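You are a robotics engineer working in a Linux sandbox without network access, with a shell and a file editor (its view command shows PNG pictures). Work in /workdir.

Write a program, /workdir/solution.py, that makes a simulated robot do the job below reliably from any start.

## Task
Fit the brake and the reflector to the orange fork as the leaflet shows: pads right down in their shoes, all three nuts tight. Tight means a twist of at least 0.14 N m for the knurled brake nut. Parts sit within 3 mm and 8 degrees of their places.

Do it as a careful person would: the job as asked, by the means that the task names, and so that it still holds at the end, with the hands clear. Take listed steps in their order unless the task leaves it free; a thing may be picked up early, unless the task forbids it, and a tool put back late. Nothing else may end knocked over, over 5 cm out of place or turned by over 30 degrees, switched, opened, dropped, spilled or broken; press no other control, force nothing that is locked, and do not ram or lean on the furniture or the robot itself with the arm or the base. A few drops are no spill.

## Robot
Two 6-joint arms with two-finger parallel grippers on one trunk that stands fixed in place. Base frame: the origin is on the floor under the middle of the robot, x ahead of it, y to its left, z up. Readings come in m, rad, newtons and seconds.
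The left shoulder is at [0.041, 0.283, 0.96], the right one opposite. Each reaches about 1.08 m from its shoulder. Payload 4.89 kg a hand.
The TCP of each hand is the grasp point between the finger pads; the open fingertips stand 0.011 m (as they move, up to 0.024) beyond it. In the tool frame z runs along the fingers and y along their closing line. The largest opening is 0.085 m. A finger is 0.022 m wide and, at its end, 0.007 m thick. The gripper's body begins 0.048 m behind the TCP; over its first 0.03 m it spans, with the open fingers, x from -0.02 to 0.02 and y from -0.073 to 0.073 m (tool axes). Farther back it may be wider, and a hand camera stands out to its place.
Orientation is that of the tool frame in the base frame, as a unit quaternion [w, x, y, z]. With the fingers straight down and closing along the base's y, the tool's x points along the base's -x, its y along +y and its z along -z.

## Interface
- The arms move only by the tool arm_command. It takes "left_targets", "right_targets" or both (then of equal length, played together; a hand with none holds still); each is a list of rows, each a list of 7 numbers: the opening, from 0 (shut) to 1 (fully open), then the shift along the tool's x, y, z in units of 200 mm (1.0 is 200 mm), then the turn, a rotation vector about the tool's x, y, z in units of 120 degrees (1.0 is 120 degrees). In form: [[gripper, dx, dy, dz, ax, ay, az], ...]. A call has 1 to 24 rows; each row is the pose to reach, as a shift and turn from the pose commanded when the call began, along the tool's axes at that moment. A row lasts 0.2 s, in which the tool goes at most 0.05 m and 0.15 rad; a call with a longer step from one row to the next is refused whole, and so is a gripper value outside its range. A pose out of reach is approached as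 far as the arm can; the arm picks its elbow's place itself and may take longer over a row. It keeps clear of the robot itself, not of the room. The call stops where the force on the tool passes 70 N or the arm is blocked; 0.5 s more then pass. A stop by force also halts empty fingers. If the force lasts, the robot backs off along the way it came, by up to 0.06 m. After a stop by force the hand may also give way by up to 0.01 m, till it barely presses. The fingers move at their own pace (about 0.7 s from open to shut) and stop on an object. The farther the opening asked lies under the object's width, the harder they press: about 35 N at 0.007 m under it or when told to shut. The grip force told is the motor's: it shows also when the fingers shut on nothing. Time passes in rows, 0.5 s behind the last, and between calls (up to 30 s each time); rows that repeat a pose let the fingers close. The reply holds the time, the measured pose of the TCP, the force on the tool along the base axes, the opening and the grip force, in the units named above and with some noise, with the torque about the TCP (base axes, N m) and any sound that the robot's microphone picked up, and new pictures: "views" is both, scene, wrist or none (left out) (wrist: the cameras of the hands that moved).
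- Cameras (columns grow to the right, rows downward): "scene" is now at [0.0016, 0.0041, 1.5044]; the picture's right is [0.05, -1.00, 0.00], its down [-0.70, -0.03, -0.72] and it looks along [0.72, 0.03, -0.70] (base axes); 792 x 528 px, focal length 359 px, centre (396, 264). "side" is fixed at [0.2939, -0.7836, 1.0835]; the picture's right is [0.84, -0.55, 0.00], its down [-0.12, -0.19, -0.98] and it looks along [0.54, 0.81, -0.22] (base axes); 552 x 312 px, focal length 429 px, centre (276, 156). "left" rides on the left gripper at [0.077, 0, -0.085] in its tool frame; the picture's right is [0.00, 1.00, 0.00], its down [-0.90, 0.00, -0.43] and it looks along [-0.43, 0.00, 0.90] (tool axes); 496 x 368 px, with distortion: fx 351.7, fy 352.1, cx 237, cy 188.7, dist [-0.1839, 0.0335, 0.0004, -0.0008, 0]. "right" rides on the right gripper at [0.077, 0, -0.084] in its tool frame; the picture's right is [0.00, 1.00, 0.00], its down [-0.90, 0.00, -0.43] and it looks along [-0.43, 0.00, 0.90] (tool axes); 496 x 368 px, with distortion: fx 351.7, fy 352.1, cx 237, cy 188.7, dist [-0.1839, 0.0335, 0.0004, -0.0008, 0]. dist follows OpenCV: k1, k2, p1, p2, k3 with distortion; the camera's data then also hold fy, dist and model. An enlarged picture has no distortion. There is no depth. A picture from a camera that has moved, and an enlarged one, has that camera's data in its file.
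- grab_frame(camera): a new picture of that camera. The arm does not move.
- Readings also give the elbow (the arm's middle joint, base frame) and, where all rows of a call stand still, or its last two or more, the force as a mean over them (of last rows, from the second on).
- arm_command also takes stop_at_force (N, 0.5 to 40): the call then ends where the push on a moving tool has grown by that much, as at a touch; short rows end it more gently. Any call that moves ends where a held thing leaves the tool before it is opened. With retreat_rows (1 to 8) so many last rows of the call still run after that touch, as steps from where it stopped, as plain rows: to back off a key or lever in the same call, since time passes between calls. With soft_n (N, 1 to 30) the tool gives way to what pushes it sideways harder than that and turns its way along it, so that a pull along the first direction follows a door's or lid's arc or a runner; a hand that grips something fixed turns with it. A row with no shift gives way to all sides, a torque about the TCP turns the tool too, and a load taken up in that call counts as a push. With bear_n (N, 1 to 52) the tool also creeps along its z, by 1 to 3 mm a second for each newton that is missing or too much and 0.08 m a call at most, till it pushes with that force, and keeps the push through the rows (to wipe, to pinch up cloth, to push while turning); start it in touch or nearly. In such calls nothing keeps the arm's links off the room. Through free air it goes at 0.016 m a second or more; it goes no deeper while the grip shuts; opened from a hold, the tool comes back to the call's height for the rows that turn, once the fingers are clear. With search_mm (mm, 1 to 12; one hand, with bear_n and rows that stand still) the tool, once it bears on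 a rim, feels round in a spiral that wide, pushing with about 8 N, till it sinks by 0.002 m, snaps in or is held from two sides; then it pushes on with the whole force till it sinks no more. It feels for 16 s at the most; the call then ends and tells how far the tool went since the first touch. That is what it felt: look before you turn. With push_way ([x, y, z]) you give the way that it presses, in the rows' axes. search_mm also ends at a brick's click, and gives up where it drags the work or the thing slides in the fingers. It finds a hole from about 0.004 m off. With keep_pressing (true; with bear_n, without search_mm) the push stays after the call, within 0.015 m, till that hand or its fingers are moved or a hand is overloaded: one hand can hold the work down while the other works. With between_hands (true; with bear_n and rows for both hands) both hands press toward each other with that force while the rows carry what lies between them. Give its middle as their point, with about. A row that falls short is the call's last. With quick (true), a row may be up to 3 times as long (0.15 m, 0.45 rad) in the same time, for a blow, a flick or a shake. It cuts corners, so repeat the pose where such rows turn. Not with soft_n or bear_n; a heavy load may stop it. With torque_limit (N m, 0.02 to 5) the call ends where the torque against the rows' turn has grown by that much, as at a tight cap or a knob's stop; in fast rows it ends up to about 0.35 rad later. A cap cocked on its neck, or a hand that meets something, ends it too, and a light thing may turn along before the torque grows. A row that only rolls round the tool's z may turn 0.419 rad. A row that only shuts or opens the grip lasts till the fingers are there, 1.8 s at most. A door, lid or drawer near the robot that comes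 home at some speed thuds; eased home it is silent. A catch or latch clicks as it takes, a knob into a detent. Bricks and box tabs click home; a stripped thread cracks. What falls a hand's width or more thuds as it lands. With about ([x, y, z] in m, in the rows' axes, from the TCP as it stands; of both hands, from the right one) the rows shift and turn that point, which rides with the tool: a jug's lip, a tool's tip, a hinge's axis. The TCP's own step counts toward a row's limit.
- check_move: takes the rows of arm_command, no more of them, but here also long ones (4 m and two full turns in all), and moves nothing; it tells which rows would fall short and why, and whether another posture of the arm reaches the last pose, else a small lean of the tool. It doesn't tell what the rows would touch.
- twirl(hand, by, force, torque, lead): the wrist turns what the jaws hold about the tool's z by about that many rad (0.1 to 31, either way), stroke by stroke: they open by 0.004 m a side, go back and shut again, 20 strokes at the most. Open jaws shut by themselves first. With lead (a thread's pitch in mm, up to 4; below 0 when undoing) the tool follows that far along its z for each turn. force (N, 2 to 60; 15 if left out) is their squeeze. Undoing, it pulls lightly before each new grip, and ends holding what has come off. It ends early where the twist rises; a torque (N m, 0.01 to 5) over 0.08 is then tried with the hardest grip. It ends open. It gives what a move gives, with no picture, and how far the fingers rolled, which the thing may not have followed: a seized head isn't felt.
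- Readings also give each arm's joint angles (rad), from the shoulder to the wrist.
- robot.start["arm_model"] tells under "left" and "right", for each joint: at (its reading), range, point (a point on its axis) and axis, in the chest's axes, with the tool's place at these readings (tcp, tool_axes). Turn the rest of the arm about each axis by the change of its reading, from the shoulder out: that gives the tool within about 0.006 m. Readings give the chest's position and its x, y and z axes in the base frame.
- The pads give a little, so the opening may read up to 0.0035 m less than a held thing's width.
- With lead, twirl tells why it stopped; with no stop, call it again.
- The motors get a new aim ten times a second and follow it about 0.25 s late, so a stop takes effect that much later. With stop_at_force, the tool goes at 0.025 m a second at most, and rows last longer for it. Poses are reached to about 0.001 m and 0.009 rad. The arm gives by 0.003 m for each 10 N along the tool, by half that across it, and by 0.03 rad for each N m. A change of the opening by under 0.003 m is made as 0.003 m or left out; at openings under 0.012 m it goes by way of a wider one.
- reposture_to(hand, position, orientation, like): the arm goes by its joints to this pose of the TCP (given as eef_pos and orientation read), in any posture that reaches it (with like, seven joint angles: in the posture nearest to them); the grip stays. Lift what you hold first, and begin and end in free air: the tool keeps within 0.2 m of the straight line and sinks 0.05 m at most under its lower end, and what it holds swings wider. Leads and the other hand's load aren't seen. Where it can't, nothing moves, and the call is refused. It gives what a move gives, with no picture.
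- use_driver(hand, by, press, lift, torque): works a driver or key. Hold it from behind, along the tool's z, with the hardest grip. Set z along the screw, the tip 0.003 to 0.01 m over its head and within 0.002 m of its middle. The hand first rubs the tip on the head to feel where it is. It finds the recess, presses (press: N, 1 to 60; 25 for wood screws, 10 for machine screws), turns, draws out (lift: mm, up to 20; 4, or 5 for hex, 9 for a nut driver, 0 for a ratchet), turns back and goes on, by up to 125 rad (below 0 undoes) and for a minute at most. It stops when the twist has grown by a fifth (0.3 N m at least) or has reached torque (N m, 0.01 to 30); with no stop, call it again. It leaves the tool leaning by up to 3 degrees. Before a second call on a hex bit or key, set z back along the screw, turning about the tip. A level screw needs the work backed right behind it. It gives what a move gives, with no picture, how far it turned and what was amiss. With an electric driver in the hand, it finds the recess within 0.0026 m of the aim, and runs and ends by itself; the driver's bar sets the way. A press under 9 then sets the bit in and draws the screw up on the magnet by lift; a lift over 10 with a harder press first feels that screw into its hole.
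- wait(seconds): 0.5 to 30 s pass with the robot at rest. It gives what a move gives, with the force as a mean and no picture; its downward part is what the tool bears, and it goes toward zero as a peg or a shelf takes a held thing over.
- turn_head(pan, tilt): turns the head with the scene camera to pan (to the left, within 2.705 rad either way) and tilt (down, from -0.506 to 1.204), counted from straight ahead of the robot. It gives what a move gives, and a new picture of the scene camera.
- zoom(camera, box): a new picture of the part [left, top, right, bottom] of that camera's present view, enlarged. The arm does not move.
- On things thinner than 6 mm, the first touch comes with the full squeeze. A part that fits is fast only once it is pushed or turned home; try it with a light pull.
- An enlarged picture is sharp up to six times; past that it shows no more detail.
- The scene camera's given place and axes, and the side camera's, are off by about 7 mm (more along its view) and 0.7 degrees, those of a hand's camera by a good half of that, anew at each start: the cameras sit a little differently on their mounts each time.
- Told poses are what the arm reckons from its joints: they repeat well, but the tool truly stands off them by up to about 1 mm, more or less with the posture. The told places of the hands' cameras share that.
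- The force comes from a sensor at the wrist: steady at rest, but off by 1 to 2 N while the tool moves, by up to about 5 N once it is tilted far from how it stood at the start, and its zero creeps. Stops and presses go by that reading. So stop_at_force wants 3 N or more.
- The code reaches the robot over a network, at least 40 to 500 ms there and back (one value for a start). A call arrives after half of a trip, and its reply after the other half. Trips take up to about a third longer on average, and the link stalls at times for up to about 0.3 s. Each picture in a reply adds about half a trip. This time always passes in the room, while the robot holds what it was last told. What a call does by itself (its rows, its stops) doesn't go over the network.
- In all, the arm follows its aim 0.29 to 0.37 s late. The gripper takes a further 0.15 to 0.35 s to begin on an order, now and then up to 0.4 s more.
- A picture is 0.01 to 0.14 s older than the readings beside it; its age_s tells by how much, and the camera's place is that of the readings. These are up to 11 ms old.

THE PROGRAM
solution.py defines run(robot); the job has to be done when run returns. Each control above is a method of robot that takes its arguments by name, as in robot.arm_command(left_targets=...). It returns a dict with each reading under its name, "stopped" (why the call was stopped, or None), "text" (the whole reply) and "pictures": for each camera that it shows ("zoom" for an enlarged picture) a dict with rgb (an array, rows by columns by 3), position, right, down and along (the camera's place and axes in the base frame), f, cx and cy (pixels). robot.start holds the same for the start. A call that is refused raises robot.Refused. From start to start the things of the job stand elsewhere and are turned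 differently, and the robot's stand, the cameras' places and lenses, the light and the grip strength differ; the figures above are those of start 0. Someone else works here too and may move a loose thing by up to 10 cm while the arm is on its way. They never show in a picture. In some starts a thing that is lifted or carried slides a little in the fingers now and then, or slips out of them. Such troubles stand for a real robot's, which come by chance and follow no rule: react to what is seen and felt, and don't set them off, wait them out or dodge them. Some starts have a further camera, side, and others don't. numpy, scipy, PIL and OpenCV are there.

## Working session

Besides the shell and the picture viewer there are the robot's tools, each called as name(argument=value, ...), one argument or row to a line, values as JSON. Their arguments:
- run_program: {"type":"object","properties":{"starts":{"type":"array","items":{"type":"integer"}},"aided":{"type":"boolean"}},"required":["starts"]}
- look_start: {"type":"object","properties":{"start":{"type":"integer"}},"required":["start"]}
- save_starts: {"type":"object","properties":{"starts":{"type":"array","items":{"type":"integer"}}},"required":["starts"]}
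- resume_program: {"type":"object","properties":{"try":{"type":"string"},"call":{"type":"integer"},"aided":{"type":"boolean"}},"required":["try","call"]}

Start 0 reads:
time_s: 0.0
left_eef_pos: [0.5158, 0.2212, 1.0657]
left_orientation: [-0.001, -0.001, 1.0, -0.001]
left_wrist_force: [0.0, 0.0, 0.0]
left_torque: [0.0, 0.0, 0.0]
left_finger_gap: 0.0852
left_grasp_force: 0.0
left_joint angles: [0.138, -0.012, 0.0, 1.78, 1.766, 1.569, 0.14]
left_elbow: [0.054, 0.4138, 1.3851]
right_eef_pos: [0.5721, -0.3195, 1.0654]
right_orientation: [0.001, -0.001, 1.0, 0.0]
right_wrist_force: [0.0, 0.0, 0.0]
right_torque: [0.0, 0.0, 0.0]
right_finger_gap: 0.0852
right_grasp_force: 0.0
right_joint angles: [-0.066, 0.047, 0.0, 1.723, 1.77, 1.571, -0.068]
right_elbow: [0.0799, -0.414, 1.3852]
chest position: [0.0, -0.0001, 0.9599]
chest axes: [[1.0, 0.0, 0.0], [0.0, 1.0, 0.0], [0.0, 0.0, 1.0]]
head pan, tilt: [0.045, 0.773]
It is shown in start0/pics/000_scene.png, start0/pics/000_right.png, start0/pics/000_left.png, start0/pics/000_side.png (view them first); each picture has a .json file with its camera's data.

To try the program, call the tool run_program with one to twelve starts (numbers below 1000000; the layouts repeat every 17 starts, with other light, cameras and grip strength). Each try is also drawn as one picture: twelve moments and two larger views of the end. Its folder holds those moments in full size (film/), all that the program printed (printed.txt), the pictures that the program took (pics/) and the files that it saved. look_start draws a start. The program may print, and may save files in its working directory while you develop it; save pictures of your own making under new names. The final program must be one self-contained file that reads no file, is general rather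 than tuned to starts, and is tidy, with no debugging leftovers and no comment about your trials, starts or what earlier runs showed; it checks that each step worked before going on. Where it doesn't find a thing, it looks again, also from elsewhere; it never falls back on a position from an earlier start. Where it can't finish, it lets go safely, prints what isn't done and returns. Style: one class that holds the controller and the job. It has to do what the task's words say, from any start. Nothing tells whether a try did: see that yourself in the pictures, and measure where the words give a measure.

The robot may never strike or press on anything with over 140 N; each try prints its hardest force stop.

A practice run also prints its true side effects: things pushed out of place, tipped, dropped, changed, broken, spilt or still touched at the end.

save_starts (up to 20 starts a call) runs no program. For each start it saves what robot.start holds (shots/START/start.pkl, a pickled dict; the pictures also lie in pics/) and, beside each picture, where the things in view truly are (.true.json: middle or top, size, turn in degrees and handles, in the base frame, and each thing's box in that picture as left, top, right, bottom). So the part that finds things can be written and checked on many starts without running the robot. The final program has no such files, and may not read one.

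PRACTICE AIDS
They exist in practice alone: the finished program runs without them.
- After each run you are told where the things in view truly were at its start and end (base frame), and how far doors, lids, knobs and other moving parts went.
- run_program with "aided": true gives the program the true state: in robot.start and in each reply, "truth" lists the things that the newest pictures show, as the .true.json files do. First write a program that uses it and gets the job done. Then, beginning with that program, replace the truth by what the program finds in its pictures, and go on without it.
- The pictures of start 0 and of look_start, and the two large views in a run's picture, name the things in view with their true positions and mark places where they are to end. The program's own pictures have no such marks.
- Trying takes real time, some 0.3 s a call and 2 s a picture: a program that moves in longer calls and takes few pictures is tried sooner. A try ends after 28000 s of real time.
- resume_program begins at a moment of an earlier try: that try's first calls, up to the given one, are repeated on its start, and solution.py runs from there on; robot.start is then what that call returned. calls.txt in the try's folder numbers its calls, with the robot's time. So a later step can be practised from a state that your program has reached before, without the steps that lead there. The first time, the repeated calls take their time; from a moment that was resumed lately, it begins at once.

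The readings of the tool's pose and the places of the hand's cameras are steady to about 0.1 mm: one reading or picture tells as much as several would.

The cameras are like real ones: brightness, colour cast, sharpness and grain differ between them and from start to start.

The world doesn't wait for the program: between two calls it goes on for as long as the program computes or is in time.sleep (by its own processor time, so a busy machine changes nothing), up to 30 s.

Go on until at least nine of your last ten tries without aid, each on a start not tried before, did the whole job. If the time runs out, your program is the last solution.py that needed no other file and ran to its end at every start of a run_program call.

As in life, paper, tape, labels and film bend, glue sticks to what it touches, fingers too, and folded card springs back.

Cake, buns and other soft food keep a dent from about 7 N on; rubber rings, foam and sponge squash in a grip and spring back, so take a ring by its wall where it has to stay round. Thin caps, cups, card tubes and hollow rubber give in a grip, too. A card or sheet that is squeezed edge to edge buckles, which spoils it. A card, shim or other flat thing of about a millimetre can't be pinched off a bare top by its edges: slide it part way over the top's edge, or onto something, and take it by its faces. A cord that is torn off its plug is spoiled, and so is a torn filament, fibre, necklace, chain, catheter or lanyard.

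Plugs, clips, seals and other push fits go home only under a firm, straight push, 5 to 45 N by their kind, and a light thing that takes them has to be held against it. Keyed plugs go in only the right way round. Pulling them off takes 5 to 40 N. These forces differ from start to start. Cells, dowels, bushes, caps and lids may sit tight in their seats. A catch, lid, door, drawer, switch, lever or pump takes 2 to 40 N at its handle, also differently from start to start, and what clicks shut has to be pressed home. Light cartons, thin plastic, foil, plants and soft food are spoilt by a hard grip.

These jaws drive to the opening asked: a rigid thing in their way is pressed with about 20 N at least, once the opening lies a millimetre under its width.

```bash
cd /workdir; ls -laR . | head -50; cat start0/pics/*.json | head -150; nproc; free -g; python3 -c "import cv2,scipy,numpy;print(cv2.__version__,scipy.__version__,numpy.__version__)"; pip list 2>/dev/null
```

```text
.:
total 16
drwxr-xr-x  4 agent agent 4096 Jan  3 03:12 .
drwxr-xr-x 22 root  root  4096 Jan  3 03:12 ..
drwxr-xr-x  2 agent agent 4096 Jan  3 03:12 pics
drwxr-xr-x  3 agent agent 4096 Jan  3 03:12 start0

./pics:
total 8
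drwxr-xr-x 2 agent agent 4096 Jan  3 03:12 .
drwxr-xr-x 4 agent agent 4096 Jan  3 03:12 ..

./start0:
total 12
drwxr-xr-x 3 agent agent 4096 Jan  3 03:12 .
drwxr-xr-x 4 agent agent 4096 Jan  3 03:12 ..
drwxr-xr-x 2 agent agent 4096 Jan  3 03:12 pics

./start0/pics:
total 1368
drwxr-xr-x 2 agent agent   4096 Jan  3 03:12 .
drwxr-xr-x 3 agent agent   4096 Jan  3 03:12 ..
-rw-r--r-- 1 agent agent    276 Jan  1  1970 000_left.json
-rw-r--r-- 1 agent agent 235116 Jan  1  1970 000_left.png
-rw-r--r-- 1 agent agent    272 Jan  1  1970 000_right.json
-rw-r--r-- 1 agent agent 272521 Jan  1  1970 000_right.png
-rw-r--r-- 1 agent agent    195 Jan  1  1970 000_scene.json
-rw-r--r-- 1 agent agent 555231 Jan  1  1970 000_scene.png
-rw-r--r-- 1 agent agent    199 Jan  1  1970 000_side.json
-rw-r--r-- 1 agent agent 306531 Jan  1  1970 000_side.png
{"position": [0.4391, 0.2202, 1.1494], "right": [-0.0023, 1.0, -0.0014], "down": [0.9036, 0.0027, 0.4285], "along": [0.4285, -0.0003, -0.9036], "f": 351.7, "cx": 237.0, "cy": 188.7, "fy": 352.1, "dist": [-0.1839, 0.0335, 0.0004, -0.0008, 0], "model": "radial", "age_s": 0.027}{"position": [0.4953, -0.3195, 1.1494], "right": [-0.001, 1.0, 0.0009], "down": [0.9023, 0.0005, 0.431], "along": [0.431, 0.0012, -0.9023], "f": 351.7, "cx": 237.0, "cy": 188.7, "fy": 352.1, "dist": [-0.1839, 0.0335, 0.0004, -0.0008, 0], "model": "radial", "age_s": 0.031}{"position": [0.0016, 0.0041, 1.5044], "right": [0.0458, -0.999, 0.0], "down": [-0.6972, -0.032, -0.7161], "along": [0.7154, 0.0328, -0.698], "f": 358.7, "cx": 396.0, "cy": 264.0, "age_s": 0.036}{"position": [0.2939, -0.7836, 1.0835], "right": [0.8355, -0.5494, 0.0], "down": [-0.1218, -0.1852, -0.9751], "along": [0.5358, 0.8147, -0.2217], "f": 428.6, "cx": 276.0, "cy": 156.0, "age_s": 0.036}2
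               total        used        free      shared  buff/cache   available
Mem:               3           0           3           0           0           3
Swap:              0           0           0
4.12.0 1.16.1 2.3.5
```

View /workdir/start0/pics/000_scene.png

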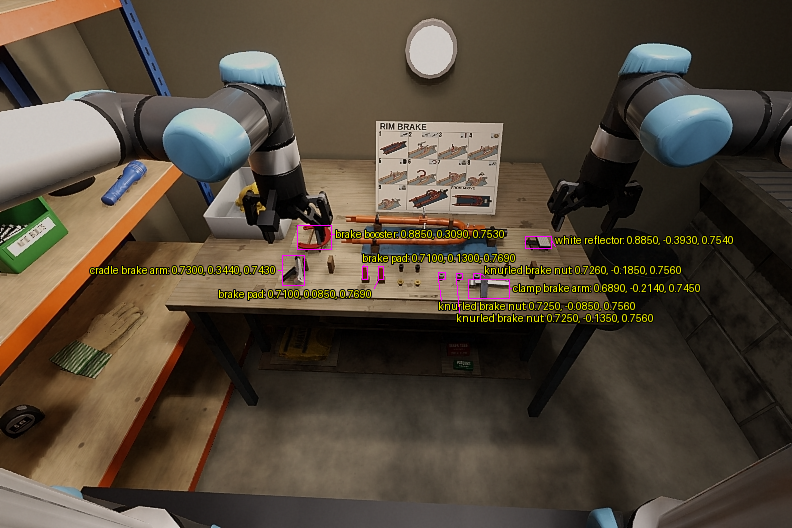

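View /workdir/start0/pics/000_right.png

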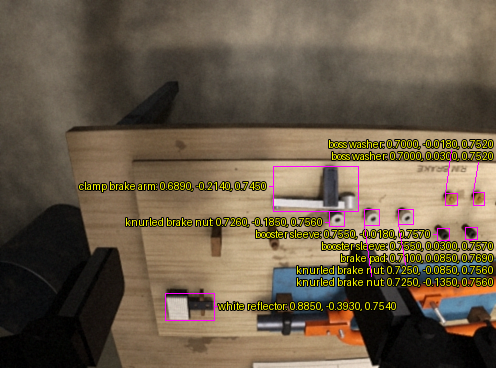

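View /workdir/start0/pics/000_left.png

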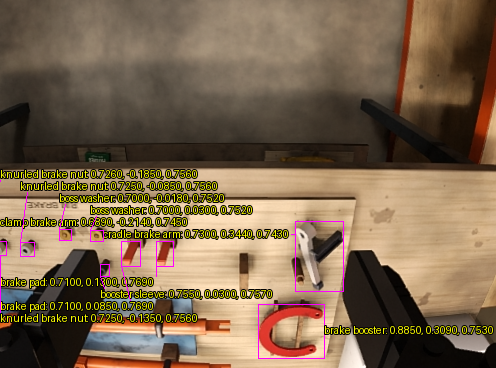

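View /workdir/start0/pics/000_side.png

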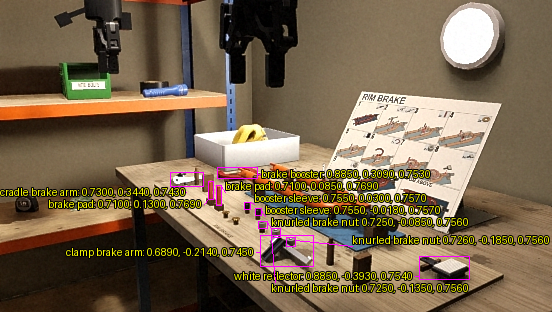

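save_starts(
  starts=[0,1,2,3,4,5,6,7,8,9,10,11,12,13,14,15,16],
)

```text
shots/0: start.pkl, pics/000_scene.true.json, pics/000_right.true.json, pics/000_left.true.json, pics/000_side.true.json
shots/1: start.pkl, pics/000_scene.true.json, pics/000_right.true.json, pics/000_left.true.json, pics/000_side.true.json
shots/2: start.pkl, pics/000_scene.true.json, pics/000_right.true.json, pics/000_left.true.json, pics/000_side.true.json
shots/3: start.pkl, pics/000_scene.true.json, pics/000_right.true.json, pics/000_left.true.json, pics/000_side.true.json
shots/4: start.pkl, pics/000_scene.true.json, pics/000_right.true.json, pics/000_left.true.json, pics/000_side.true.json
shots/5: start.pkl, pics/000_scene.true.json, pics/000_right.true.json, pics/000_left.true.json, pics/000_side.true.json
shots/6: start.pkl, pics/000_scene.true.json, pics/000_right.true.json, pics/000_left.true.json, pics/000_side.true.json
shots/7: start.pkl, pics/000_scene.true.json, pics/000_right.true.json, pics/000_left.true.json, pics/000_side.true.json
shots/8: start.pkl, pics/000_scene.true.json, pics/000_right.true.json, pics/000_left.true.json, pics/000_side.true.json
shots/9: start.pkl, pics/000_scene.true.json, pics/000_right.true.json, pics/000_left.true.json, pics/000_side.true.json
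shots/10: start.pkl, pics/000_scene.true.json, pics/000_right.true.json, pics/000_left.true.json, pics/000_side.true.json
shots/11: start.pkl, pics/000_scene.true.json, pics/000_right.true.json, pics/000_left.true.json, pics/000_side.true.json
shots/12: start.pkl, pics/000_scene.true.json, pics/000_right.true.json, pics/000_left.true.json, pics/000_side.true.json
shots/13: start.pkl, pics/000_scene.true.json, pics/000_right.true.json, pics/000_left.true.json, pics/000_side.true.json
shots/14: start.pkl, pics/000_scene.true.json, pics/000_right.true.json, pics/000_left.true.json, pics/000_side.true.json
shots/15: start.pkl, pics/000_scene.true.json, pics/000_right.true.json, pics/000_left.true.json, pics/000_side.true.json
shots/16: start.pkl, pics/000_scene.true.json, pics/000_right.true.json, pics/000_left.true.json, pics/000_side.true.json
```

```bash
cd /workdir; cat > solution.py <<'E'
import numpy as np
from PIL import Image
def run(robot):
    s=robot.start
    print({k:v for k,v in s.items() if k not in('pictures',)})
    r=robot.zoom(camera='scene',box=[370,115,510,220]); print(r['text'])
    r=robot.zoom(camera='scene',box=[370,118,440,170])
    r=robot.zoom(camera='scene',box=[435,118,505,170])
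    r=robot.zoom(camera='scene',box=[370,160,440,215])
    r=robot.zoom(camera='scene',box=[435,160,505,215])
    r=robot.zoom(camera='scene',box=[270,200,420,310])
    r=robot.zoom(camera='scene',box=[410,200,560,310])
    r=robot.zoom(camera='side',box=[330,85,510,215])
E
```

```text
(no output)
```

run_program(
  starts=[0],
  aided=true,
)

```text
start 0: the program ran to its end; ended at 4 s after 8 calls; force stops 0; side effects: none; picture: runs/002_start0/film.png
truly, at the start (base frame, m): cradle brake arm middle [0.73, 0.344, 0.743], turned 16.0 degrees; clamp brake arm middle [0.689, -0.214, 0.745], turned -92.0 degrees; brake pad middle [0.71, 0.13, 0.769], turned -90.0 degrees; boss washer middle [0.7, 0.03, 0.752], turned -90.0 degrees; booster sleeve middle [0.755, 0.03, 0.757], turned -90.0 degrees; brake pad middle [0.71, 0.085, 0.769], turned -90.0 degrees; boss washer middle [0.7, -0.018, 0.752], turned -90.0 degrees; booster sleeve middle [0.755, -0.018, 0.757], turned -90.0 degrees; brake booster middle [0.885, 0.309, 0.753], turned -90.0 degrees; white reflector middle [0.885, -0.393, 0.754], turned -90.0 degrees; knurled brake nut middle [0.725, -0.085, 0.756], turned -90.0 degrees; knurled brake nut middle [0.725, -0.135, 0.756], turned -90.0 degrees; knurled brake nut middle [0.726, -0.185, 0.756], turned -83.0 degrees
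truly, at the end (base frame, m): cradle brake arm middle [0.73, 0.344, 0.743], turned 16.0 degrees; clamp brake arm middle [0.689, -0.214, 0.745], turned -92.0 degrees; brake pad middle [0.71, 0.13, 0.769], turned -90.0 degrees; boss washer middle [0.7, 0.03, 0.752], turned -90.0 degrees; booster sleeve middle [0.755, 0.03, 0.757], turned -90.0 degrees; brake pad middle [0.71, 0.085, 0.769], turned -90.0 degrees; boss washer middle [0.7, -0.018, 0.752], turned -90.0 degrees; booster sleeve middle [0.755, -0.018, 0.757], turned -90.0 degrees; brake booster middle [0.885, 0.309, 0.753], turned -90.0 degrees; white reflector middle [0.885, -0.393, 0.754], turned -90.0 degrees; knurled brake nut middle [0.725, -0.085, 0.756], turned -90.0 degrees; knurled brake nut middle [0.725, -0.135, 0.756], turned -90.0 degrees; knurled brake nut middle [0.726, -0.185, 0.756], turned -83.0 degrees
 'foot_top_z': [0.751, 0.753]}, {'name': 'booster sleeve', 'centre': [0.755, -0.018, 0.757], 'size': [0.014, 0.014, 0.012], 'yaw': -90.0, 'tilt': 0, 'foot_top_z': [0.751, 0.763]}, {'name': 'brake booster', 'centre': [0.885, 0.309, 0.753], 'size': [0.1, 0.118, 0.005], 'yaw': -90.0, 'tilt': 0, 'foot_top_z': [0.751, 0.756]}, {'name': 'white reflector', 'centre': [0.885, -0.393, 0.754], 'size': [0.073, 0.052, 0.011], 'yaw': -90.0, 'tilt': 0, 'foot_top_z': [0.749, 0.76]}, {'name': 'knurled brake nut', 'centre': [0.725, -0.085, 0.756], 'size': [0.018, 0.018, 0.01], 'yaw': -90.0, 'tilt': 0, 'foot_top_z': [0.751, 0.761]}, {'name': 'knurled brake nut', 'centre': [0.725, -0.135, 0.756], 'size': [0.018, 0.018, 0.01], 'yaw': -90.0, 'tilt': 0, 'foot_top_z': [0.751, 0.761]}, {'name': 'knurled brake nut', 'centre': [0.726, -0.185, 0.756], 'size': [0.018, 0.018, 0.01], 'yaw': -83.0, 'tilt': 0, 'foot_top_z':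 [0.751, 0.761]}], 'arm_model': {'left': {'at': [0.13718, -0.01222, 0.0, 1.78058, 1.76645, 1.56853, 0.1391], 'range': [[-2.96706, 2.96706], [-1.65806, 1.95477], [0.0, 0.0], [0.03491, 2.86234], [-1.15192, 4.76475], [-2.96706, 2.96706], [-3.05433, 3.05433]], 'point': [[0.06, 0.42, 0.0], [0.0411, 0.2833, 0.0], [0.0411, 0.2833, 0.0], [0.0539, 0.4138, 0.425], [0.4347, 0.3612, 0.3481], [0.4173, 0.2354, 0.3481], [0.5161, 0.2215, 0.2479]], 'axis': [[0.0, 0.0, -1.0], [0.1368, 0.9906, 0.0], [0.0, 0.0, 0.0], [0.1368, 0.9906, 0.0], [-0.1368, -0.9906, 0.0], [0.9906, -0.1368, -0.0018], [0.0021, 0.002, 1.0]], 'slides': [False, False, False, False, False, False, False], 'tcp': [0.5158, 0.2212, 0.1058], 'tool_axes': [[-1.0, -0.0019, 0.0021], [-0.0019, 1.0, -0.002], [-0.0021, -0.002, -1.0]]}, 'right': {'at': [-0.0665, 0.0466, 0.0, 1.72264, 1.77029, 1.57045, -0.06737], 'range': [[-2.96706, 2.96706], [-1.65806, 1.95477], [0.0, 0.0], [0.03491, 2.86234], [-1.15192, 4.76475], [-2.96706, 2.96706], [-3.05433, 3.05433]], 'point': [[0.06, -0.42, 0.0], [0.0692, -0.2823, 0.0], [0.0692, -0.2823, 0.0], [0.0802, -0.4143, 0.4245], [0.4637, -0.4399, 0.3473], [0.4721, -0.3132, 0.3473], [0.572, -0.3198, 0.2474]], 'axis': [[0.0, 0.0, 1.0], [0.0665, 0.9978, 0.0], [0.0, 0.0, 0.0], [0.0665, 0.9978, 0.0], [-0.0665, -0.9978, 0.0], [-0.9978, 0.0665, -0.0011], [0.0011, 0.0003, -1.0]], 'slides': [False, False, False, False, False, False, False], 'tcp': [0.5721, -0.3197, 0.1053], 'tool_axes': [[-1.0, -0.0009, -0.0011], [-0.0009, 1.0, 0.0002], [0.0011, 0.0003, -1.0]]}}}
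5.03 times; it has an f, cx and cy of its own
```

```bash
cd /workdir; ls -R runs/002_start0; cat runs/002_start0/calls.txt; cat shots/0/pics/000_scene.true.json; python3 -c "
import pickle
s=pickle.load(open('shots/0/start.pkl','rb'))
for k,v in s.items(): print(k, type(v), str(v)[:300])
print(s['pictures']['left'].keys())
"
```

```text
runs/002_start0:
calls.txt
film
film.png
pics
printed.txt
solution.py

runs/002_start0/film:
00_0s.png
01_0s.png
02_0s.png
03_0s.png
04_0s.png
05_0s.png
06_4s.png
07_4s.png
08_4s.png
09_4s.png
10_4s.png
11_4s.png

runs/002_start0/pics:
000_left.json
000_left.png
000_right.json
000_right.png
000_scene.json
000_scene.png
000_side.json
000_side.png
001_zoom.json
001_zoom.png
002_zoom.json
002_zoom.png
003_zoom.json
003_zoom.png
004_zoom.json
004_zoom.png
005_zoom.json
005_zoom.png
006_zoom.json
006_zoom.png
007_zoom.json
007_zoom.png
008_zoom.json
008_zoom.png
1 0.2 s zoom
2 0.7 s zoom
3 1.1 s zoom
4 1.6 s zoom
5 2.1 s zoom
6 2.6 s zoom
7 3.0 s zoom
8 3.5 s zoom
{"time_s": 0.0, "things": [{"name": "cradle brake arm", "centre": [0.73, 0.344, 0.743], "size": [0.12, 0.04, 0.052], "yaw": 16.0, "tilt": 55, "foot_top_z": [0.703, 0.783], "box": [282, 255, 304, 285]}, {"name": "clamp brake arm", "centre": [0.689, -0.214, 0.745], "size": [0.114, 0.04, 0.055], "yaw": -92.0, "tilt": 54, "foot_top_z": [0.711, 0.78], "box": [468, 279, 509, 298]}, {"name": "brake pad", "centre": [0.71, 0.13, 0.769], "size": [0.012, 0.008, 0.06], "yaw": -90.0, "tilt": 0, "foot_top_z": [0.739, 0.799], "box": [362, 266, 367, 279]}, {"name": "boss washer", "centre": [0.7, 0.03, 0.752], "size": [0.018, 0.018, 0.002], "yaw": -90.0, "tilt": 0, "foot_top_z": [0.751, 0.753]}, {"name": "booster sleeve", "centre": [0.755, 0.03, 0.757], "size": [0.014, 0.014, 0.012], "yaw": -90.0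, "tilt": 0, "foot_top_z": [0.751, 0.763]}, {"name": "brake pad", "centre": [0.71, 0.085, 0.769], "size": [0.012, 0.008, 0.06], "yaw": -90.0, "tilt": 0, "foot_top_z": [0.739, 0.799], "box": [378, 266, 383, 279]}, {"name": "boss washer", "centre": [0.7, -0.018, 0.752], "size": [0.018, 0.018, 0.002], "yaw": -90.0, "tilt": 0, "foot_top_z": [0.751, 0.753]}, {"name": "booster sleeve", "centre": [0.755, -0.018, 0.757], "size": [0.014, 0.014, 0.012], "yaw": -90.0, "tilt": 0, "foot_top_z": [0.751, 0.763]}, {"name": "brake booster", "centre": [0.885, 0.309, 0.753], "size": [0.1, 0.118, 0.005], "yaw": -90.0, "tilt": 0, "foot_top_z": [0.751, 0.756], "box": [297, 225, 331, 249]}, {"name": "white reflector", "centre": [0.885, -0.393, 0.754], "size": [0.073, 0.052, 0.011], "yaw": -90.0, "tilt": 0, "foot_top_z": [0.749, 0.76], "box": [525, 236, 551, 248]}, {"name": "knurled brake nut", "centre": [0.725, -0.085, 0.756], "size": [0.018, 0.018, 0.01], "yaw": -90.0, "tilt": 0, "foot_top_z": [0.751, 0.761], "box": [438, 272, 445, 279]}, {"name": "knurled brake nut", "centre": [0.725, -0.135, 0.756], "size": [0.018, 0.018, 0.01], "yaw": -90.0, "tilt": 0, "foot_top_z": [0.751, 0.761], "box": [456, 273, 462, 279]}, {"name": "knurled brake nut", "centre": [0.726, -0.185, 0.756], "size": [0.018, 0.018, 0.01], "yaw": -83.0, "tilt": 0, "foot_top_z": [0.751, 0.761], "box": [473, 273, 480, 279]}]}stopped <class 'NoneType'> None
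text <class 'str'> time_s: 0.0
left_eef_pos: [0.5158, 0.2212, 1.0657]
left_orientation: [-0.001, -0.001, 1.0, -0.001]
left_wrist_force: [0.0, 0.0, 0.0]
left_torque: [0.0, 0.0, 0.0]
left_finger_gap: 0.0852
left_grasp_force: 0.0
left_joint angles: [0.138, -0.012, 0.0, 1.78, 1.766, 1.569, 0.14]
left_elbow: [0.054, 0.4138
time_s <class 'float'> 0.0
left_eef_pos <class 'list'> [0.5158, 0.2212, 1.0657]
left_orientation <class 'list'> [-0.001, -0.001, 1.0, -0.001]
left_wrist_force <class 'list'> [0.0, 0.0, 0.0]
left_torque <class 'list'> [0.0, 0.0, 0.0]
left_finger_gap <class 'float'> 0.0852
left_grasp_force <class 'float'> 0.0
left_joint angles <class 'list'> [0.138, -0.012, 0.0, 1.78, 1.766, 1.569, 0.14]
left_elbow <class 'list'> [0.054, 0.4138, 1.3851]
right_eef_pos <class 'list'> [0.5721, -0.3195, 1.0654]
right_orientation <class 'list'> [0.001, -0.001, 1.0, 0.0]
right_wrist_force <class 'list'> [0.0, 0.0, 0.0]
right_torque <class 'list'> [0.0, 0.0, 0.0]
right_finger_gap <class 'float'> 0.0852
right_grasp_force <class 'float'> 0.0
right_joint angles <class 'list'> [-0.066, 0.047, 0.0, 1.723, 1.77, 1.571, -0.068]
right_elbow <class 'list'> [0.0799, -0.414, 1.3852]
chest position <class 'list'> [0.0, -0.0001, 0.9599]
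chest axes <class 'list'> [[1.0, 0.0, 0.0], [0.0, 1.0, 0.0], [0.0, 0.0, 1.0]]
head pan, tilt <class 'list'> [0.045, 0.773]
pictures <class 'dict'> {'scene': {'position': array([0.0016, 0.0041, 1.5044]), 'right': array([ 0.0458, -0.999 ,  0.    ]), 'down': array([-0.6972, -0.032 , -0.7161]), 'along': array([ 0.7154,  0.0328, -0.698 ]), 'f': 358.7, 'cx': 396.0, 'cy': 264.0, 'age_s': 0.036, 'rgb': array([[[172, 144, 110],
        [170, 143, 108],
arm_model <class 'dict'> {'left': {'at': [0.13718, -0.01222, 0.0, 1.78058, 1.76645, 1.56853, 0.1391], 'range': [[-2.96706, 2.96706], [-1.65806, 1.95477], [0.0, 0.0], [0.03491, 2.86234], [-1.15192, 4.76475], [-2.96706, 2.96706], [-3.05433, 3.05433]], 'point': [[0.06, 0.42, 0.0], [0.0411, 0.2833, 0.0], [0.0411, 0.2833, 0.0], 
dict_keys(['position', 'right', 'down', 'along', 'f', 'cx', 'cy', 'fy', 'dist', 'model', 'age_s', 'rgb'])
```

View /workdir/runs/002_start0/film.png

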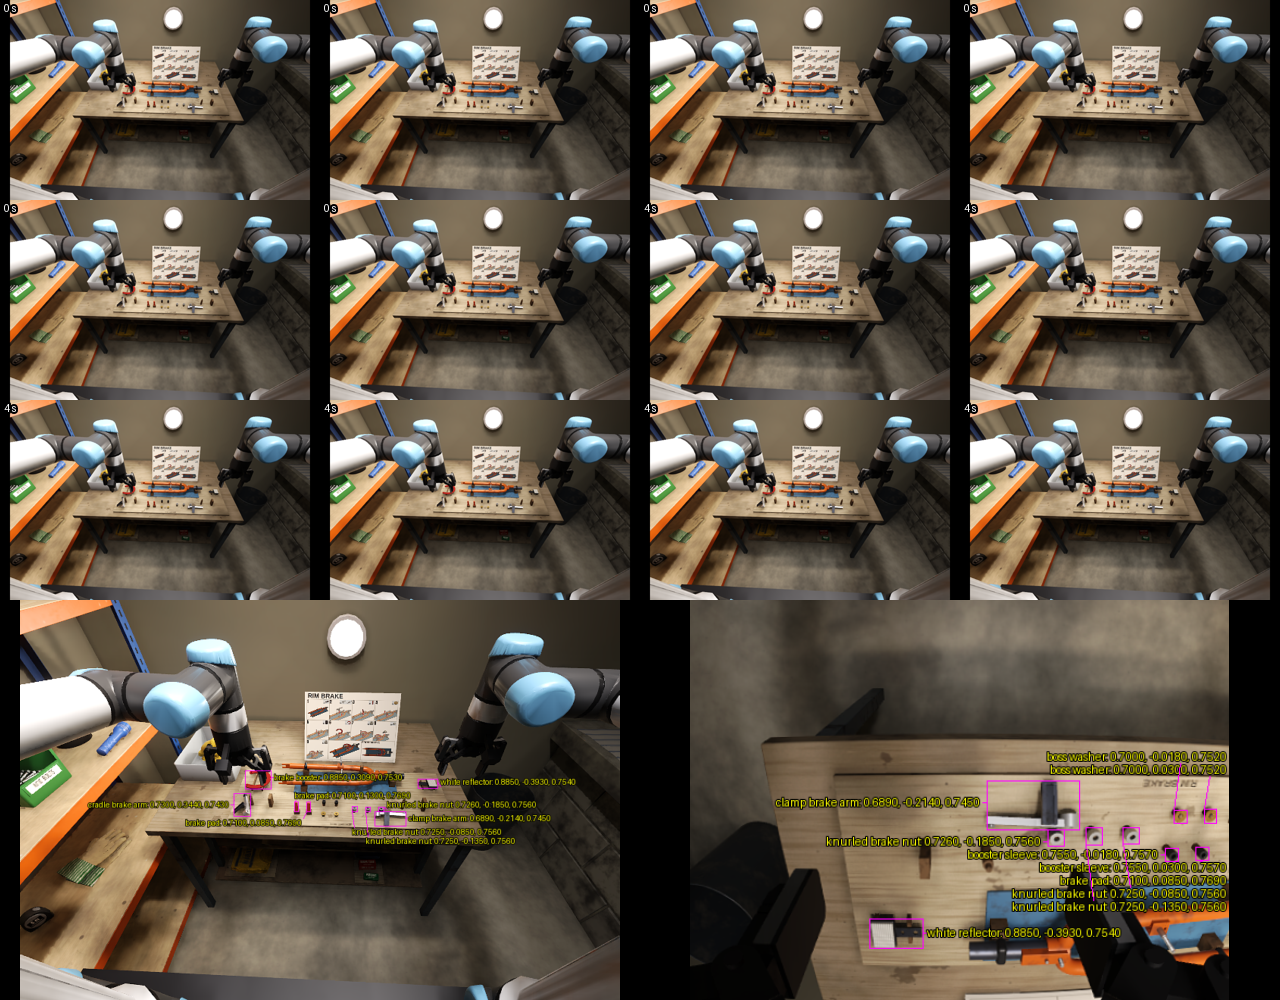

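View /workdir/runs/002_start0/pics/001_zoom.png

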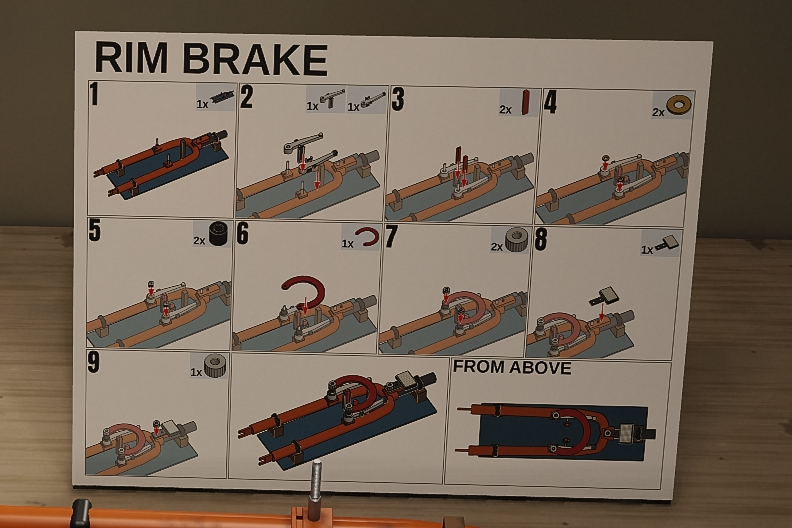

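View /workdir/runs/002_start0/pics/006_zoom.png

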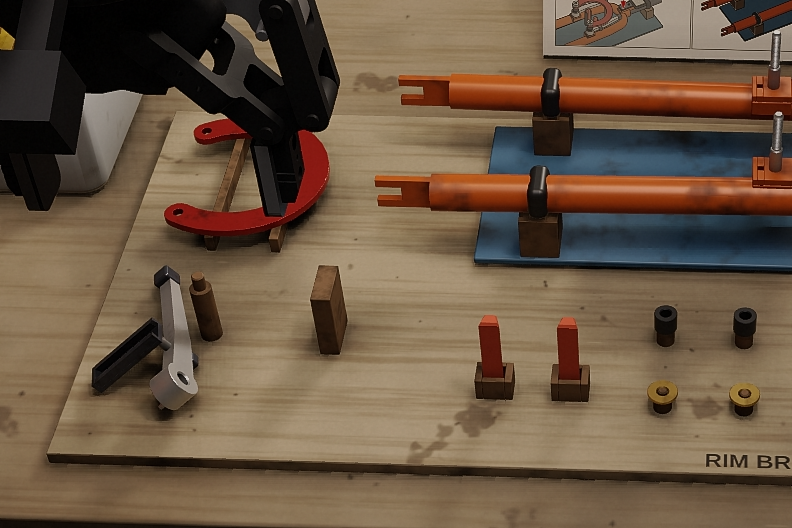

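View /workdir/runs/002_start0/pics/007_zoom.png

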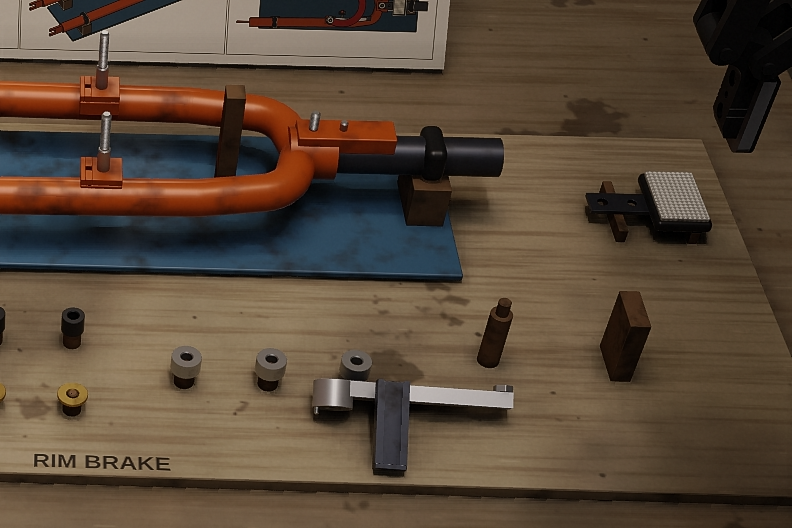

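```bash
cd /workdir; python3 -c "
import json,pickle
for s in range(17):
    t=json.load(open(f'shots/{s}/pics/000_scene.true.json'))['things']
    st=pickle.load(open(f'shots/{s}/start.pkl','rb'))
    print('---',s, list(st['pictures']), st['left_eef_pos'], st['right_eef_pos'], st['chest position'], st['head pan, tilt'])
    for x in t: print('  ',x['name'],x['centre'],x['size'],x['yaw'],x['tilt'],x['foot_top_z'])
" | cut -c1-130 | head -120
```

```text
--- 0 ['scene', 'right', 'left', 'side'] [0.5158, 0.2212, 1.0657] [0.5721, -0.3195, 1.0654] [0.0, -0.0001, 0.9599] [0.045, 0.773]
   cradle brake arm [0.73, 0.344, 0.743] [0.12, 0.04, 0.052] 16.0 55 [0.703, 0.783]
   clamp brake arm [0.689, -0.214, 0.745] [0.114, 0.04, 0.055] -92.0 54 [0.711, 0.78]
   brake pad [0.71, 0.13, 0.769] [0.012, 0.008, 0.06] -90.0 0 [0.739, 0.799]
   boss washer [0.7, 0.03, 0.752] [0.018, 0.018, 0.002] -90.0 0 [0.751, 0.753]
   booster sleeve [0.755, 0.03, 0.757] [0.014, 0.014, 0.012] -90.0 0 [0.751, 0.763]
   brake pad [0.71, 0.085, 0.769] [0.012, 0.008, 0.06] -90.0 0 [0.739, 0.799]
   boss washer [0.7, -0.018, 0.752] [0.018, 0.018, 0.002] -90.0 0 [0.751, 0.753]
   booster sleeve [0.755, -0.018, 0.757] [0.014, 0.014, 0.012] -90.0 0 [0.751, 0.763]
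   brake booster [0.885, 0.309, 0.753] [0.1, 0.118, 0.005] -90.0 0 [0.751, 0.756]
   white reflector [0.885, -0.393, 0.754] [0.073, 0.052, 0.011] -90.0 0 [0.749, 0.76]
   knurled brake nut [0.725, -0.085, 0.756] [0.018, 0.018, 0.01] -90.0 0 [0.751, 0.761]
   knurled brake nut [0.725, -0.135, 0.756] [0.018, 0.018, 0.01] -90.0 0 [0.751, 0.761]
   knurled brake nut [0.726, -0.185, 0.756] [0.018, 0.018, 0.01] -83.0 0 [0.751, 0.761]
--- 1 ['scene', 'right', 'left', 'side'] [0.5564, 0.2653, 1.1113] [0.6406, -0.2574, 1.0487] [-0.0, -0.0002, 0.9599] [-0.047, 0.801
   cradle brake arm [0.704, 0.345, 0.743] [0.12, 0.04, 0.052] 90.0 55 [0.703, 0.783]
   clamp brake arm [0.773, -0.31, 0.745] [0.114, 0.04, 0.055] 65.0 54 [0.711, 0.78]
   brake pad [0.71, 0.23, 0.769] [0.012, 0.008, 0.06] -90.0 0 [0.739, 0.799]
   boss washer [0.7, 0.13, 0.752] [0.018, 0.018, 0.002] -90.0 0 [0.751, 0.753]
   booster sleeve [0.755, 0.13, 0.757] [0.014, 0.014, 0.012] -90.0 0 [0.751, 0.763]
   brake pad [0.71, 0.185, 0.769] [0.012, 0.008, 0.06] -90.0 0 [0.739, 0.799]
   boss washer [0.7, 0.082, 0.752] [0.018, 0.018, 0.002] -90.0 0 [0.751, 0.753]
   booster sleeve [0.755, 0.082, 0.757] [0.014, 0.014, 0.012] -90.0 0 [0.751, 0.763]
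   brake booster [0.885, 0.409, 0.753] [0.1, 0.118, 0.005] -90.0 0 [0.751, 0.756]
   white reflector [0.885, -0.293, 0.754] [0.073, 0.052, 0.011] -90.0 0 [0.749, 0.76]
   knurled brake nut [0.725, 0.015, 0.756] [0.018, 0.018, 0.01] -90.0 0 [0.751, 0.761]
   knurled brake nut [0.725, -0.035, 0.756] [0.018, 0.018, 0.01] -90.0 0 [0.751, 0.761]
   knurled brake nut [0.725, -0.085, 0.756] [0.018, 0.018, 0.01] -90.0 0 [0.751, 0.761]
--- 2 ['scene', 'right', 'left', 'side'] [0.5351, 0.2777, 1.1128] [0.5416, -0.1439, 1.0584] [-0.0001, -0.0001, 0.9599] [0.215, 0.7
   cradle brake arm [0.792, 0.508, 0.743] [0.12, 0.04, 0.052] 44.0 55 [0.702, 0.783]
   clamp brake arm [0.712, -0.169, 0.742] [0.114, 0.04, 0.055] 48.0 63 [0.71, 0.773]
   brake pad [0.76, 0.28, 0.769] [0.012, 0.008, 0.06] -90.0 0 [0.739, 0.799]
   boss washer [0.75, 0.18, 0.752] [0.018, 0.018, 0.002] -90.0 0 [0.751, 0.753]
   booster sleeve [0.805, 0.18, 0.757] [0.014, 0.014, 0.012] -90.0 0 [0.751, 0.763]
   brake pad [0.76, 0.235, 0.769] [0.012, 0.008, 0.06] -90.0 0 [0.739, 0.799]
   boss washer [0.75, 0.132, 0.752] [0.018, 0.018, 0.002] -90.0 0 [0.751, 0.753]
   booster sleeve [0.805, 0.132, 0.757] [0.014, 0.014, 0.012] -90.0 0 [0.751, 0.763]
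   brake booster [0.935, 0.459, 0.753] [0.1, 0.118, 0.005] -90.0 0 [0.751, 0.756]
   white reflector [0.935, -0.243, 0.754] [0.073, 0.052, 0.011] -90.0 0 [0.749, 0.76]
   knurled brake nut [0.775, 0.065, 0.756] [0.018, 0.018, 0.01] -90.0 0 [0.751, 0.761]
   knurled brake nut [0.775, 0.015, 0.756] [0.018, 0.018, 0.01] -90.0 0 [0.751, 0.761]
   knurled brake nut [0.775, -0.035, 0.756] [0.018, 0.018, 0.01] -90.0 0 [0.751, 0.761]
--- 3 ['scene', 'right', 'left', 'side'] [0.6446, 0.2485, 1.0227] [0.6156, -0.1921, 1.035] [-0.0, -0.0, 0.96] [0.099, 0.744]
   cradle brake arm [0.804, 0.413, 0.743] [0.12, 0.04, 0.052] 159.0 55 [0.703, 0.783]
   clamp brake arm [0.715, -0.052, 0.741] [0.114, 0.04, 0.055] -99.0 44 [0.704, 0.779]
   brake pad [0.76, 0.23, 0.769] [0.012, 0.008, 0.06] -90.0 0 [0.739, 0.799]
   boss washer [0.75, 0.13, 0.752] [0.018, 0.018, 0.002] -90.0 0 [0.751, 0.753]
   booster sleeve [0.805, 0.13, 0.757] [0.014, 0.014, 0.012] -90.0 0 [0.751, 0.763]
   brake pad [0.76, 0.185, 0.769] [0.012, 0.008, 0.06] -90.0 0 [0.739, 0.799]
   boss washer [0.75, 0.082, 0.752] [0.018, 0.018, 0.002] -90.0 0 [0.751, 0.753]
   booster sleeve [0.805, 0.082, 0.757] [0.014, 0.014, 0.012] -90.0 0 [0.751, 0.763]
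   brake booster [0.935, 0.409, 0.753] [0.1, 0.118, 0.005] -90.0 0 [0.751, 0.756]
   white reflector [0.935, -0.293, 0.754] [0.073, 0.052, 0.011] -90.0 0 [0.749, 0.76]
   knurled brake nut [0.775, 0.015, 0.756] [0.018, 0.018, 0.01] -90.0 0 [0.751, 0.761]
   knurled brake nut [0.775, -0.035, 0.756] [0.018, 0.018, 0.01] -90.0 0 [0.751, 0.761]
   knurled brake nut [0.775, -0.085, 0.756] [0.018, 0.018, 0.01] -90.0 0 [0.751, 0.761]
   brake board [0.86, 0.065, 0.759] [0.84, 0.32, 0.059] -90.0 0 [0.73, 0.789]
   fork jig [0.935, 0.062, 0.793] [0.505, 0.136, 0.109] -90.0 0 [0.739, 0.848]
--- 4 ['scene', 'right', 'left', 'side'] [0.5042, 0.2453, 1.0983] [0.6237, -0.1412, 1.0144] [-0.0001, -0.0, 0.9599] [0.305, 0.553]
   cradle brake arm [0.727, 0.475, 0.741] [0.12, 0.04, 0.052] -132.0 57 [0.695, 0.787]
   clamp brake arm [0.805, -0.233, 0.745] [0.114, 0.04, 0.055] 22.0 54 [0.711, 0.78]
   brake pad [0.76, 0.28, 0.769] [0.012, 0.008, 0.06] -90.0 0 [0.739, 0.799]
   boss washer [0.75, 0.18, 0.752] [0.018, 0.018, 0.002] -90.0 0 [0.751, 0.753]
   booster sleeve [0.805, 0.18, 0.757] [0.014, 0.014, 0.012] -90.0 0 [0.751, 0.763]
   brake pad [0.76, 0.235, 0.769] [0.012, 0.008, 0.06] -90.0 0 [0.739, 0.799]
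   boss washer [0.75, 0.132, 0.752] [0.018, 0.018, 0.002] -90.0 0 [0.751, 0.753]
   booster sleeve [0.805, 0.132, 0.757] [0.014, 0.014, 0.012] -90.0 0 [0.751, 0.763]
   brake booster [0.935, 0.459, 0.753] [0.1, 0.118, 0.005] -90.0 0 [0.751, 0.756]
   white reflector [0.935, -0.243, 0.754] [0.073, 0.052, 0.011] -90.0 0 [0.749, 0.76]
   knurled brake nut [0.775, 0.065, 0.756] [0.018, 0.018, 0.01] -90.0 0 [0.751, 0.761]
   knurled brake nut [0.775, 0.015, 0.756] [0.018, 0.018, 0.01] -90.0 0 [0.751, 0.761]
   knurled brake nut [0.775, -0.035, 0.756] [0.018, 0.018, 0.01] -90.0 0 [0.751, 0.761]
   brake board [0.86, 0.115, 0.759] [0.84, 0.32, 0.059] -90.0 0 [0.73, 0.789]
--- 5 ['scene', 'right', 'left', 'side'] [0.5247, 0.1977, 1.0361] [0.5874, -0.331, 1.0401] [-0.0001, -0.0001, 0.9599] [-0.12, 0.68
   cradle brake arm [0.76, 0.319, 0.743] [0.12, 0.04, 0.052] 78.0 55 [0.703, 0.783]
   clamp brake arm [0.861, -0.406, 0.738] [0.114, 0.04, 0.055] 100.0 52 [0.705, 0.771]
   brake pad [0.76, 0.18, 0.769] [0.012, 0.008, 0.06] -90.0 0 [0.739, 0.799]
   boss washer [0.75, 0.08, 0.752] [0.018, 0.018, 0.002] -90.0 0 [0.751, 0.753]
   booster sleeve [0.805, 0.08, 0.757] [0.014, 0.014, 0.012] -90.0 0 [0.751, 0.763]
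   brake pad [0.76, 0.135, 0.769] [0.012, 0.008, 0.06] -90.0 0 [0.739, 0.799]
   boss washer [0.75, 0.032, 0.752] [0.018, 0.018, 0.002] -90.0 0 [0.751, 0.753]
   booster sleeve [0.805, 0.032, 0.757] [0.014, 0.014, 0.012] -90.0 0 [0.751, 0.763]
   brake booster [0.935, 0.359, 0.753] [0.1, 0.118, 0.005] -90.0 0 [0.751, 0.756]
   white reflector [0.935, -0.343, 0.754] [0.073, 0.052, 0.011] -90.0 0 [0.749, 0.76]
   knurled brake nut [0.775, -0.035, 0.756] [0.018, 0.018, 0.01] -90.0 0 [0.751, 0.761]
   knurled brake nut [0.775, -0.085, 0.756] [0.018, 0.018, 0.01] -90.0 0 [0.751, 0.761]
   knurled brake nut [0.775, -0.135, 0.756] [0.018, 0.018, 0.01] -90.0 0 [0.751, 0.761]
--- 6 ['scene', 'right', 'left', 'side'] [0.5146, 0.224, 1.1123] [0.6598, -0.2714, 1.037] [-0.0, -0.0, 0.9599] [0.058, 0.738]
   cradle brake arm [0.797, 0.383, 0.767] [0.12, 0.04, 0.052] -147.0 7 [0.739, 0.796]
   clamp brake arm [0.81, -0.311, 0.745] [0.114, 0.04, 0.055] 36.0 54 [0.711, 0.78]
   brake pad [0.76, 0.23, 0.769] [0.012, 0.008, 0.06] -90.0 0 [0.739, 0.799]
   boss washer [0.75, 0.13, 0.752] [0.018, 0.018, 0.002] -90.0 0 [0.751, 0.753]
   booster sleeve [0.805, 0.13, 0.757] [0.014, 0.014, 0.012] -90.0 0 [0.751, 0.763]
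   brake pad [0.76, 0.185, 0.769] [0.012, 0.008, 0.06] -90.0 0 [0.739, 0.799]
   boss washer [0.75, 0.082, 0.752] [0.018, 0.018, 0.002] -90.0 0 [0.751, 0.753]
   booster sleeve [0.805, 0.082, 0.757] [0.014, 0.014, 0.012] -90.0 0 [0.751, 0.763]
   brake booster [0.935, 0.409, 0.753] [0.1, 0.118, 0.005] -90.0 0 [0.751, 0.756]
   white reflector [0.935, -0.293, 0.754] [0.073, 0.052, 0.011] -90.0 0 [0.749, 0.76]
   knurled brake nut [0.775, 0.015, 0.756] [0.018, 0.018, 0.01] -90.0 0 [0.751, 0.761]
   knurled brake nut [0.775, -0.035, 0.756] [0.018, 0.018, 0.01] -90.0 0 [0.751, 0.761]
   knurled brake nut [0.775, -0.085, 0.756] [0.018, 0.018, 0.01] -90.0 0 [0.751, 0.761]
--- 7 ['scene', 'right', 'left', 'side'] [0.6209, 0.326, 1.0605] [0.5332, -0.1719, 1.0482] [0.0001, 0.0, 0.9601] [0.072, 0.731]
   cradle brake arm [0.737, 0.343, 0.77] [0.12, 0.04, 0.052] 122.0 4 [0.743, 0.798]
   clamp brake arm [0.761, -0.267, 0.77] [0.114, 0.04, 0.055] -13.0 11 [0.738, 0.802]
   brake pad [0.71, 0.23, 0.769] [0.012, 0.008, 0.06] -90.0 0 [0.739, 0.799]
   boss washer [0.7, 0.13, 0.752] [0.018, 0.018, 0.002] -90.0 0 [0.751, 0.753]
   booster sleeve [0.755, 0.13, 0.757] [0.014, 0.014, 0.012] -90.0 0 [0.751, 0.763]
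   brake pad [0.71, 0.185, 0.769] [0.012, 0.008, 0.06] -90.0 0 [0.739, 0.799]
   boss washer [0.7, 0.082, 0.752] [0.018, 0.018, 0.002] -90.0 0 [0.751, 0.753]
   booster sleeve [0.755, 0.082, 0.757] [0.014, 0.014, 0.012] -90.0 0 [0.751, 0.763]
   brake booster [0.885, 0.409, 0.753] [0.1, 0.118, 0.005] -90.0 0 [0.751, 0.756]
   white reflector [0.885, -0.293, 0.754] [0.073, 0.052, 0.011] -90.0 0 [0.749, 0.76]
   knurled brake nut [0.725, 0.015, 0.756] [0.018, 0.018, 0.01] -90.0 0 [0.751, 0.761]
   knurled brake nut [0.725, -0.035, 0.756] [0.018, 0.018, 0.01] -90.0 0 [0.751, 0.761]
   knurled brake nut [0.725, -0.085, 0.756] [0.018, 0.018, 0.01] -90.0 0 [0.751, 0.761]
--- 8 ['scene', 'right', 'left', 'side'] [0.6451, 0.2056, 1.0422] [0.6684, -0.3118, 1.0256] [-0.0001, 0.0, 0.96] [0.059, 0.74]
   cradle brake arm [0.727, 0.366, 0.743] [0.12, 0.04, 0.052] 96.0 55 [0.703, 0.783]
   clamp brake arm [0.717, -0.136, 0.741] [0.114, 0.04, 0.055] -92.0 44 [0.704, 0.779]
   brake pad [0.76, 0.18, 0.769] [0.012, 0.008, 0.06] -90.0 0 [0.739, 0.799]
   boss washer [0.75, 0.08, 0.752] [0.018, 0.018, 0.002] -90.0 0 [0.751, 0.753]
```

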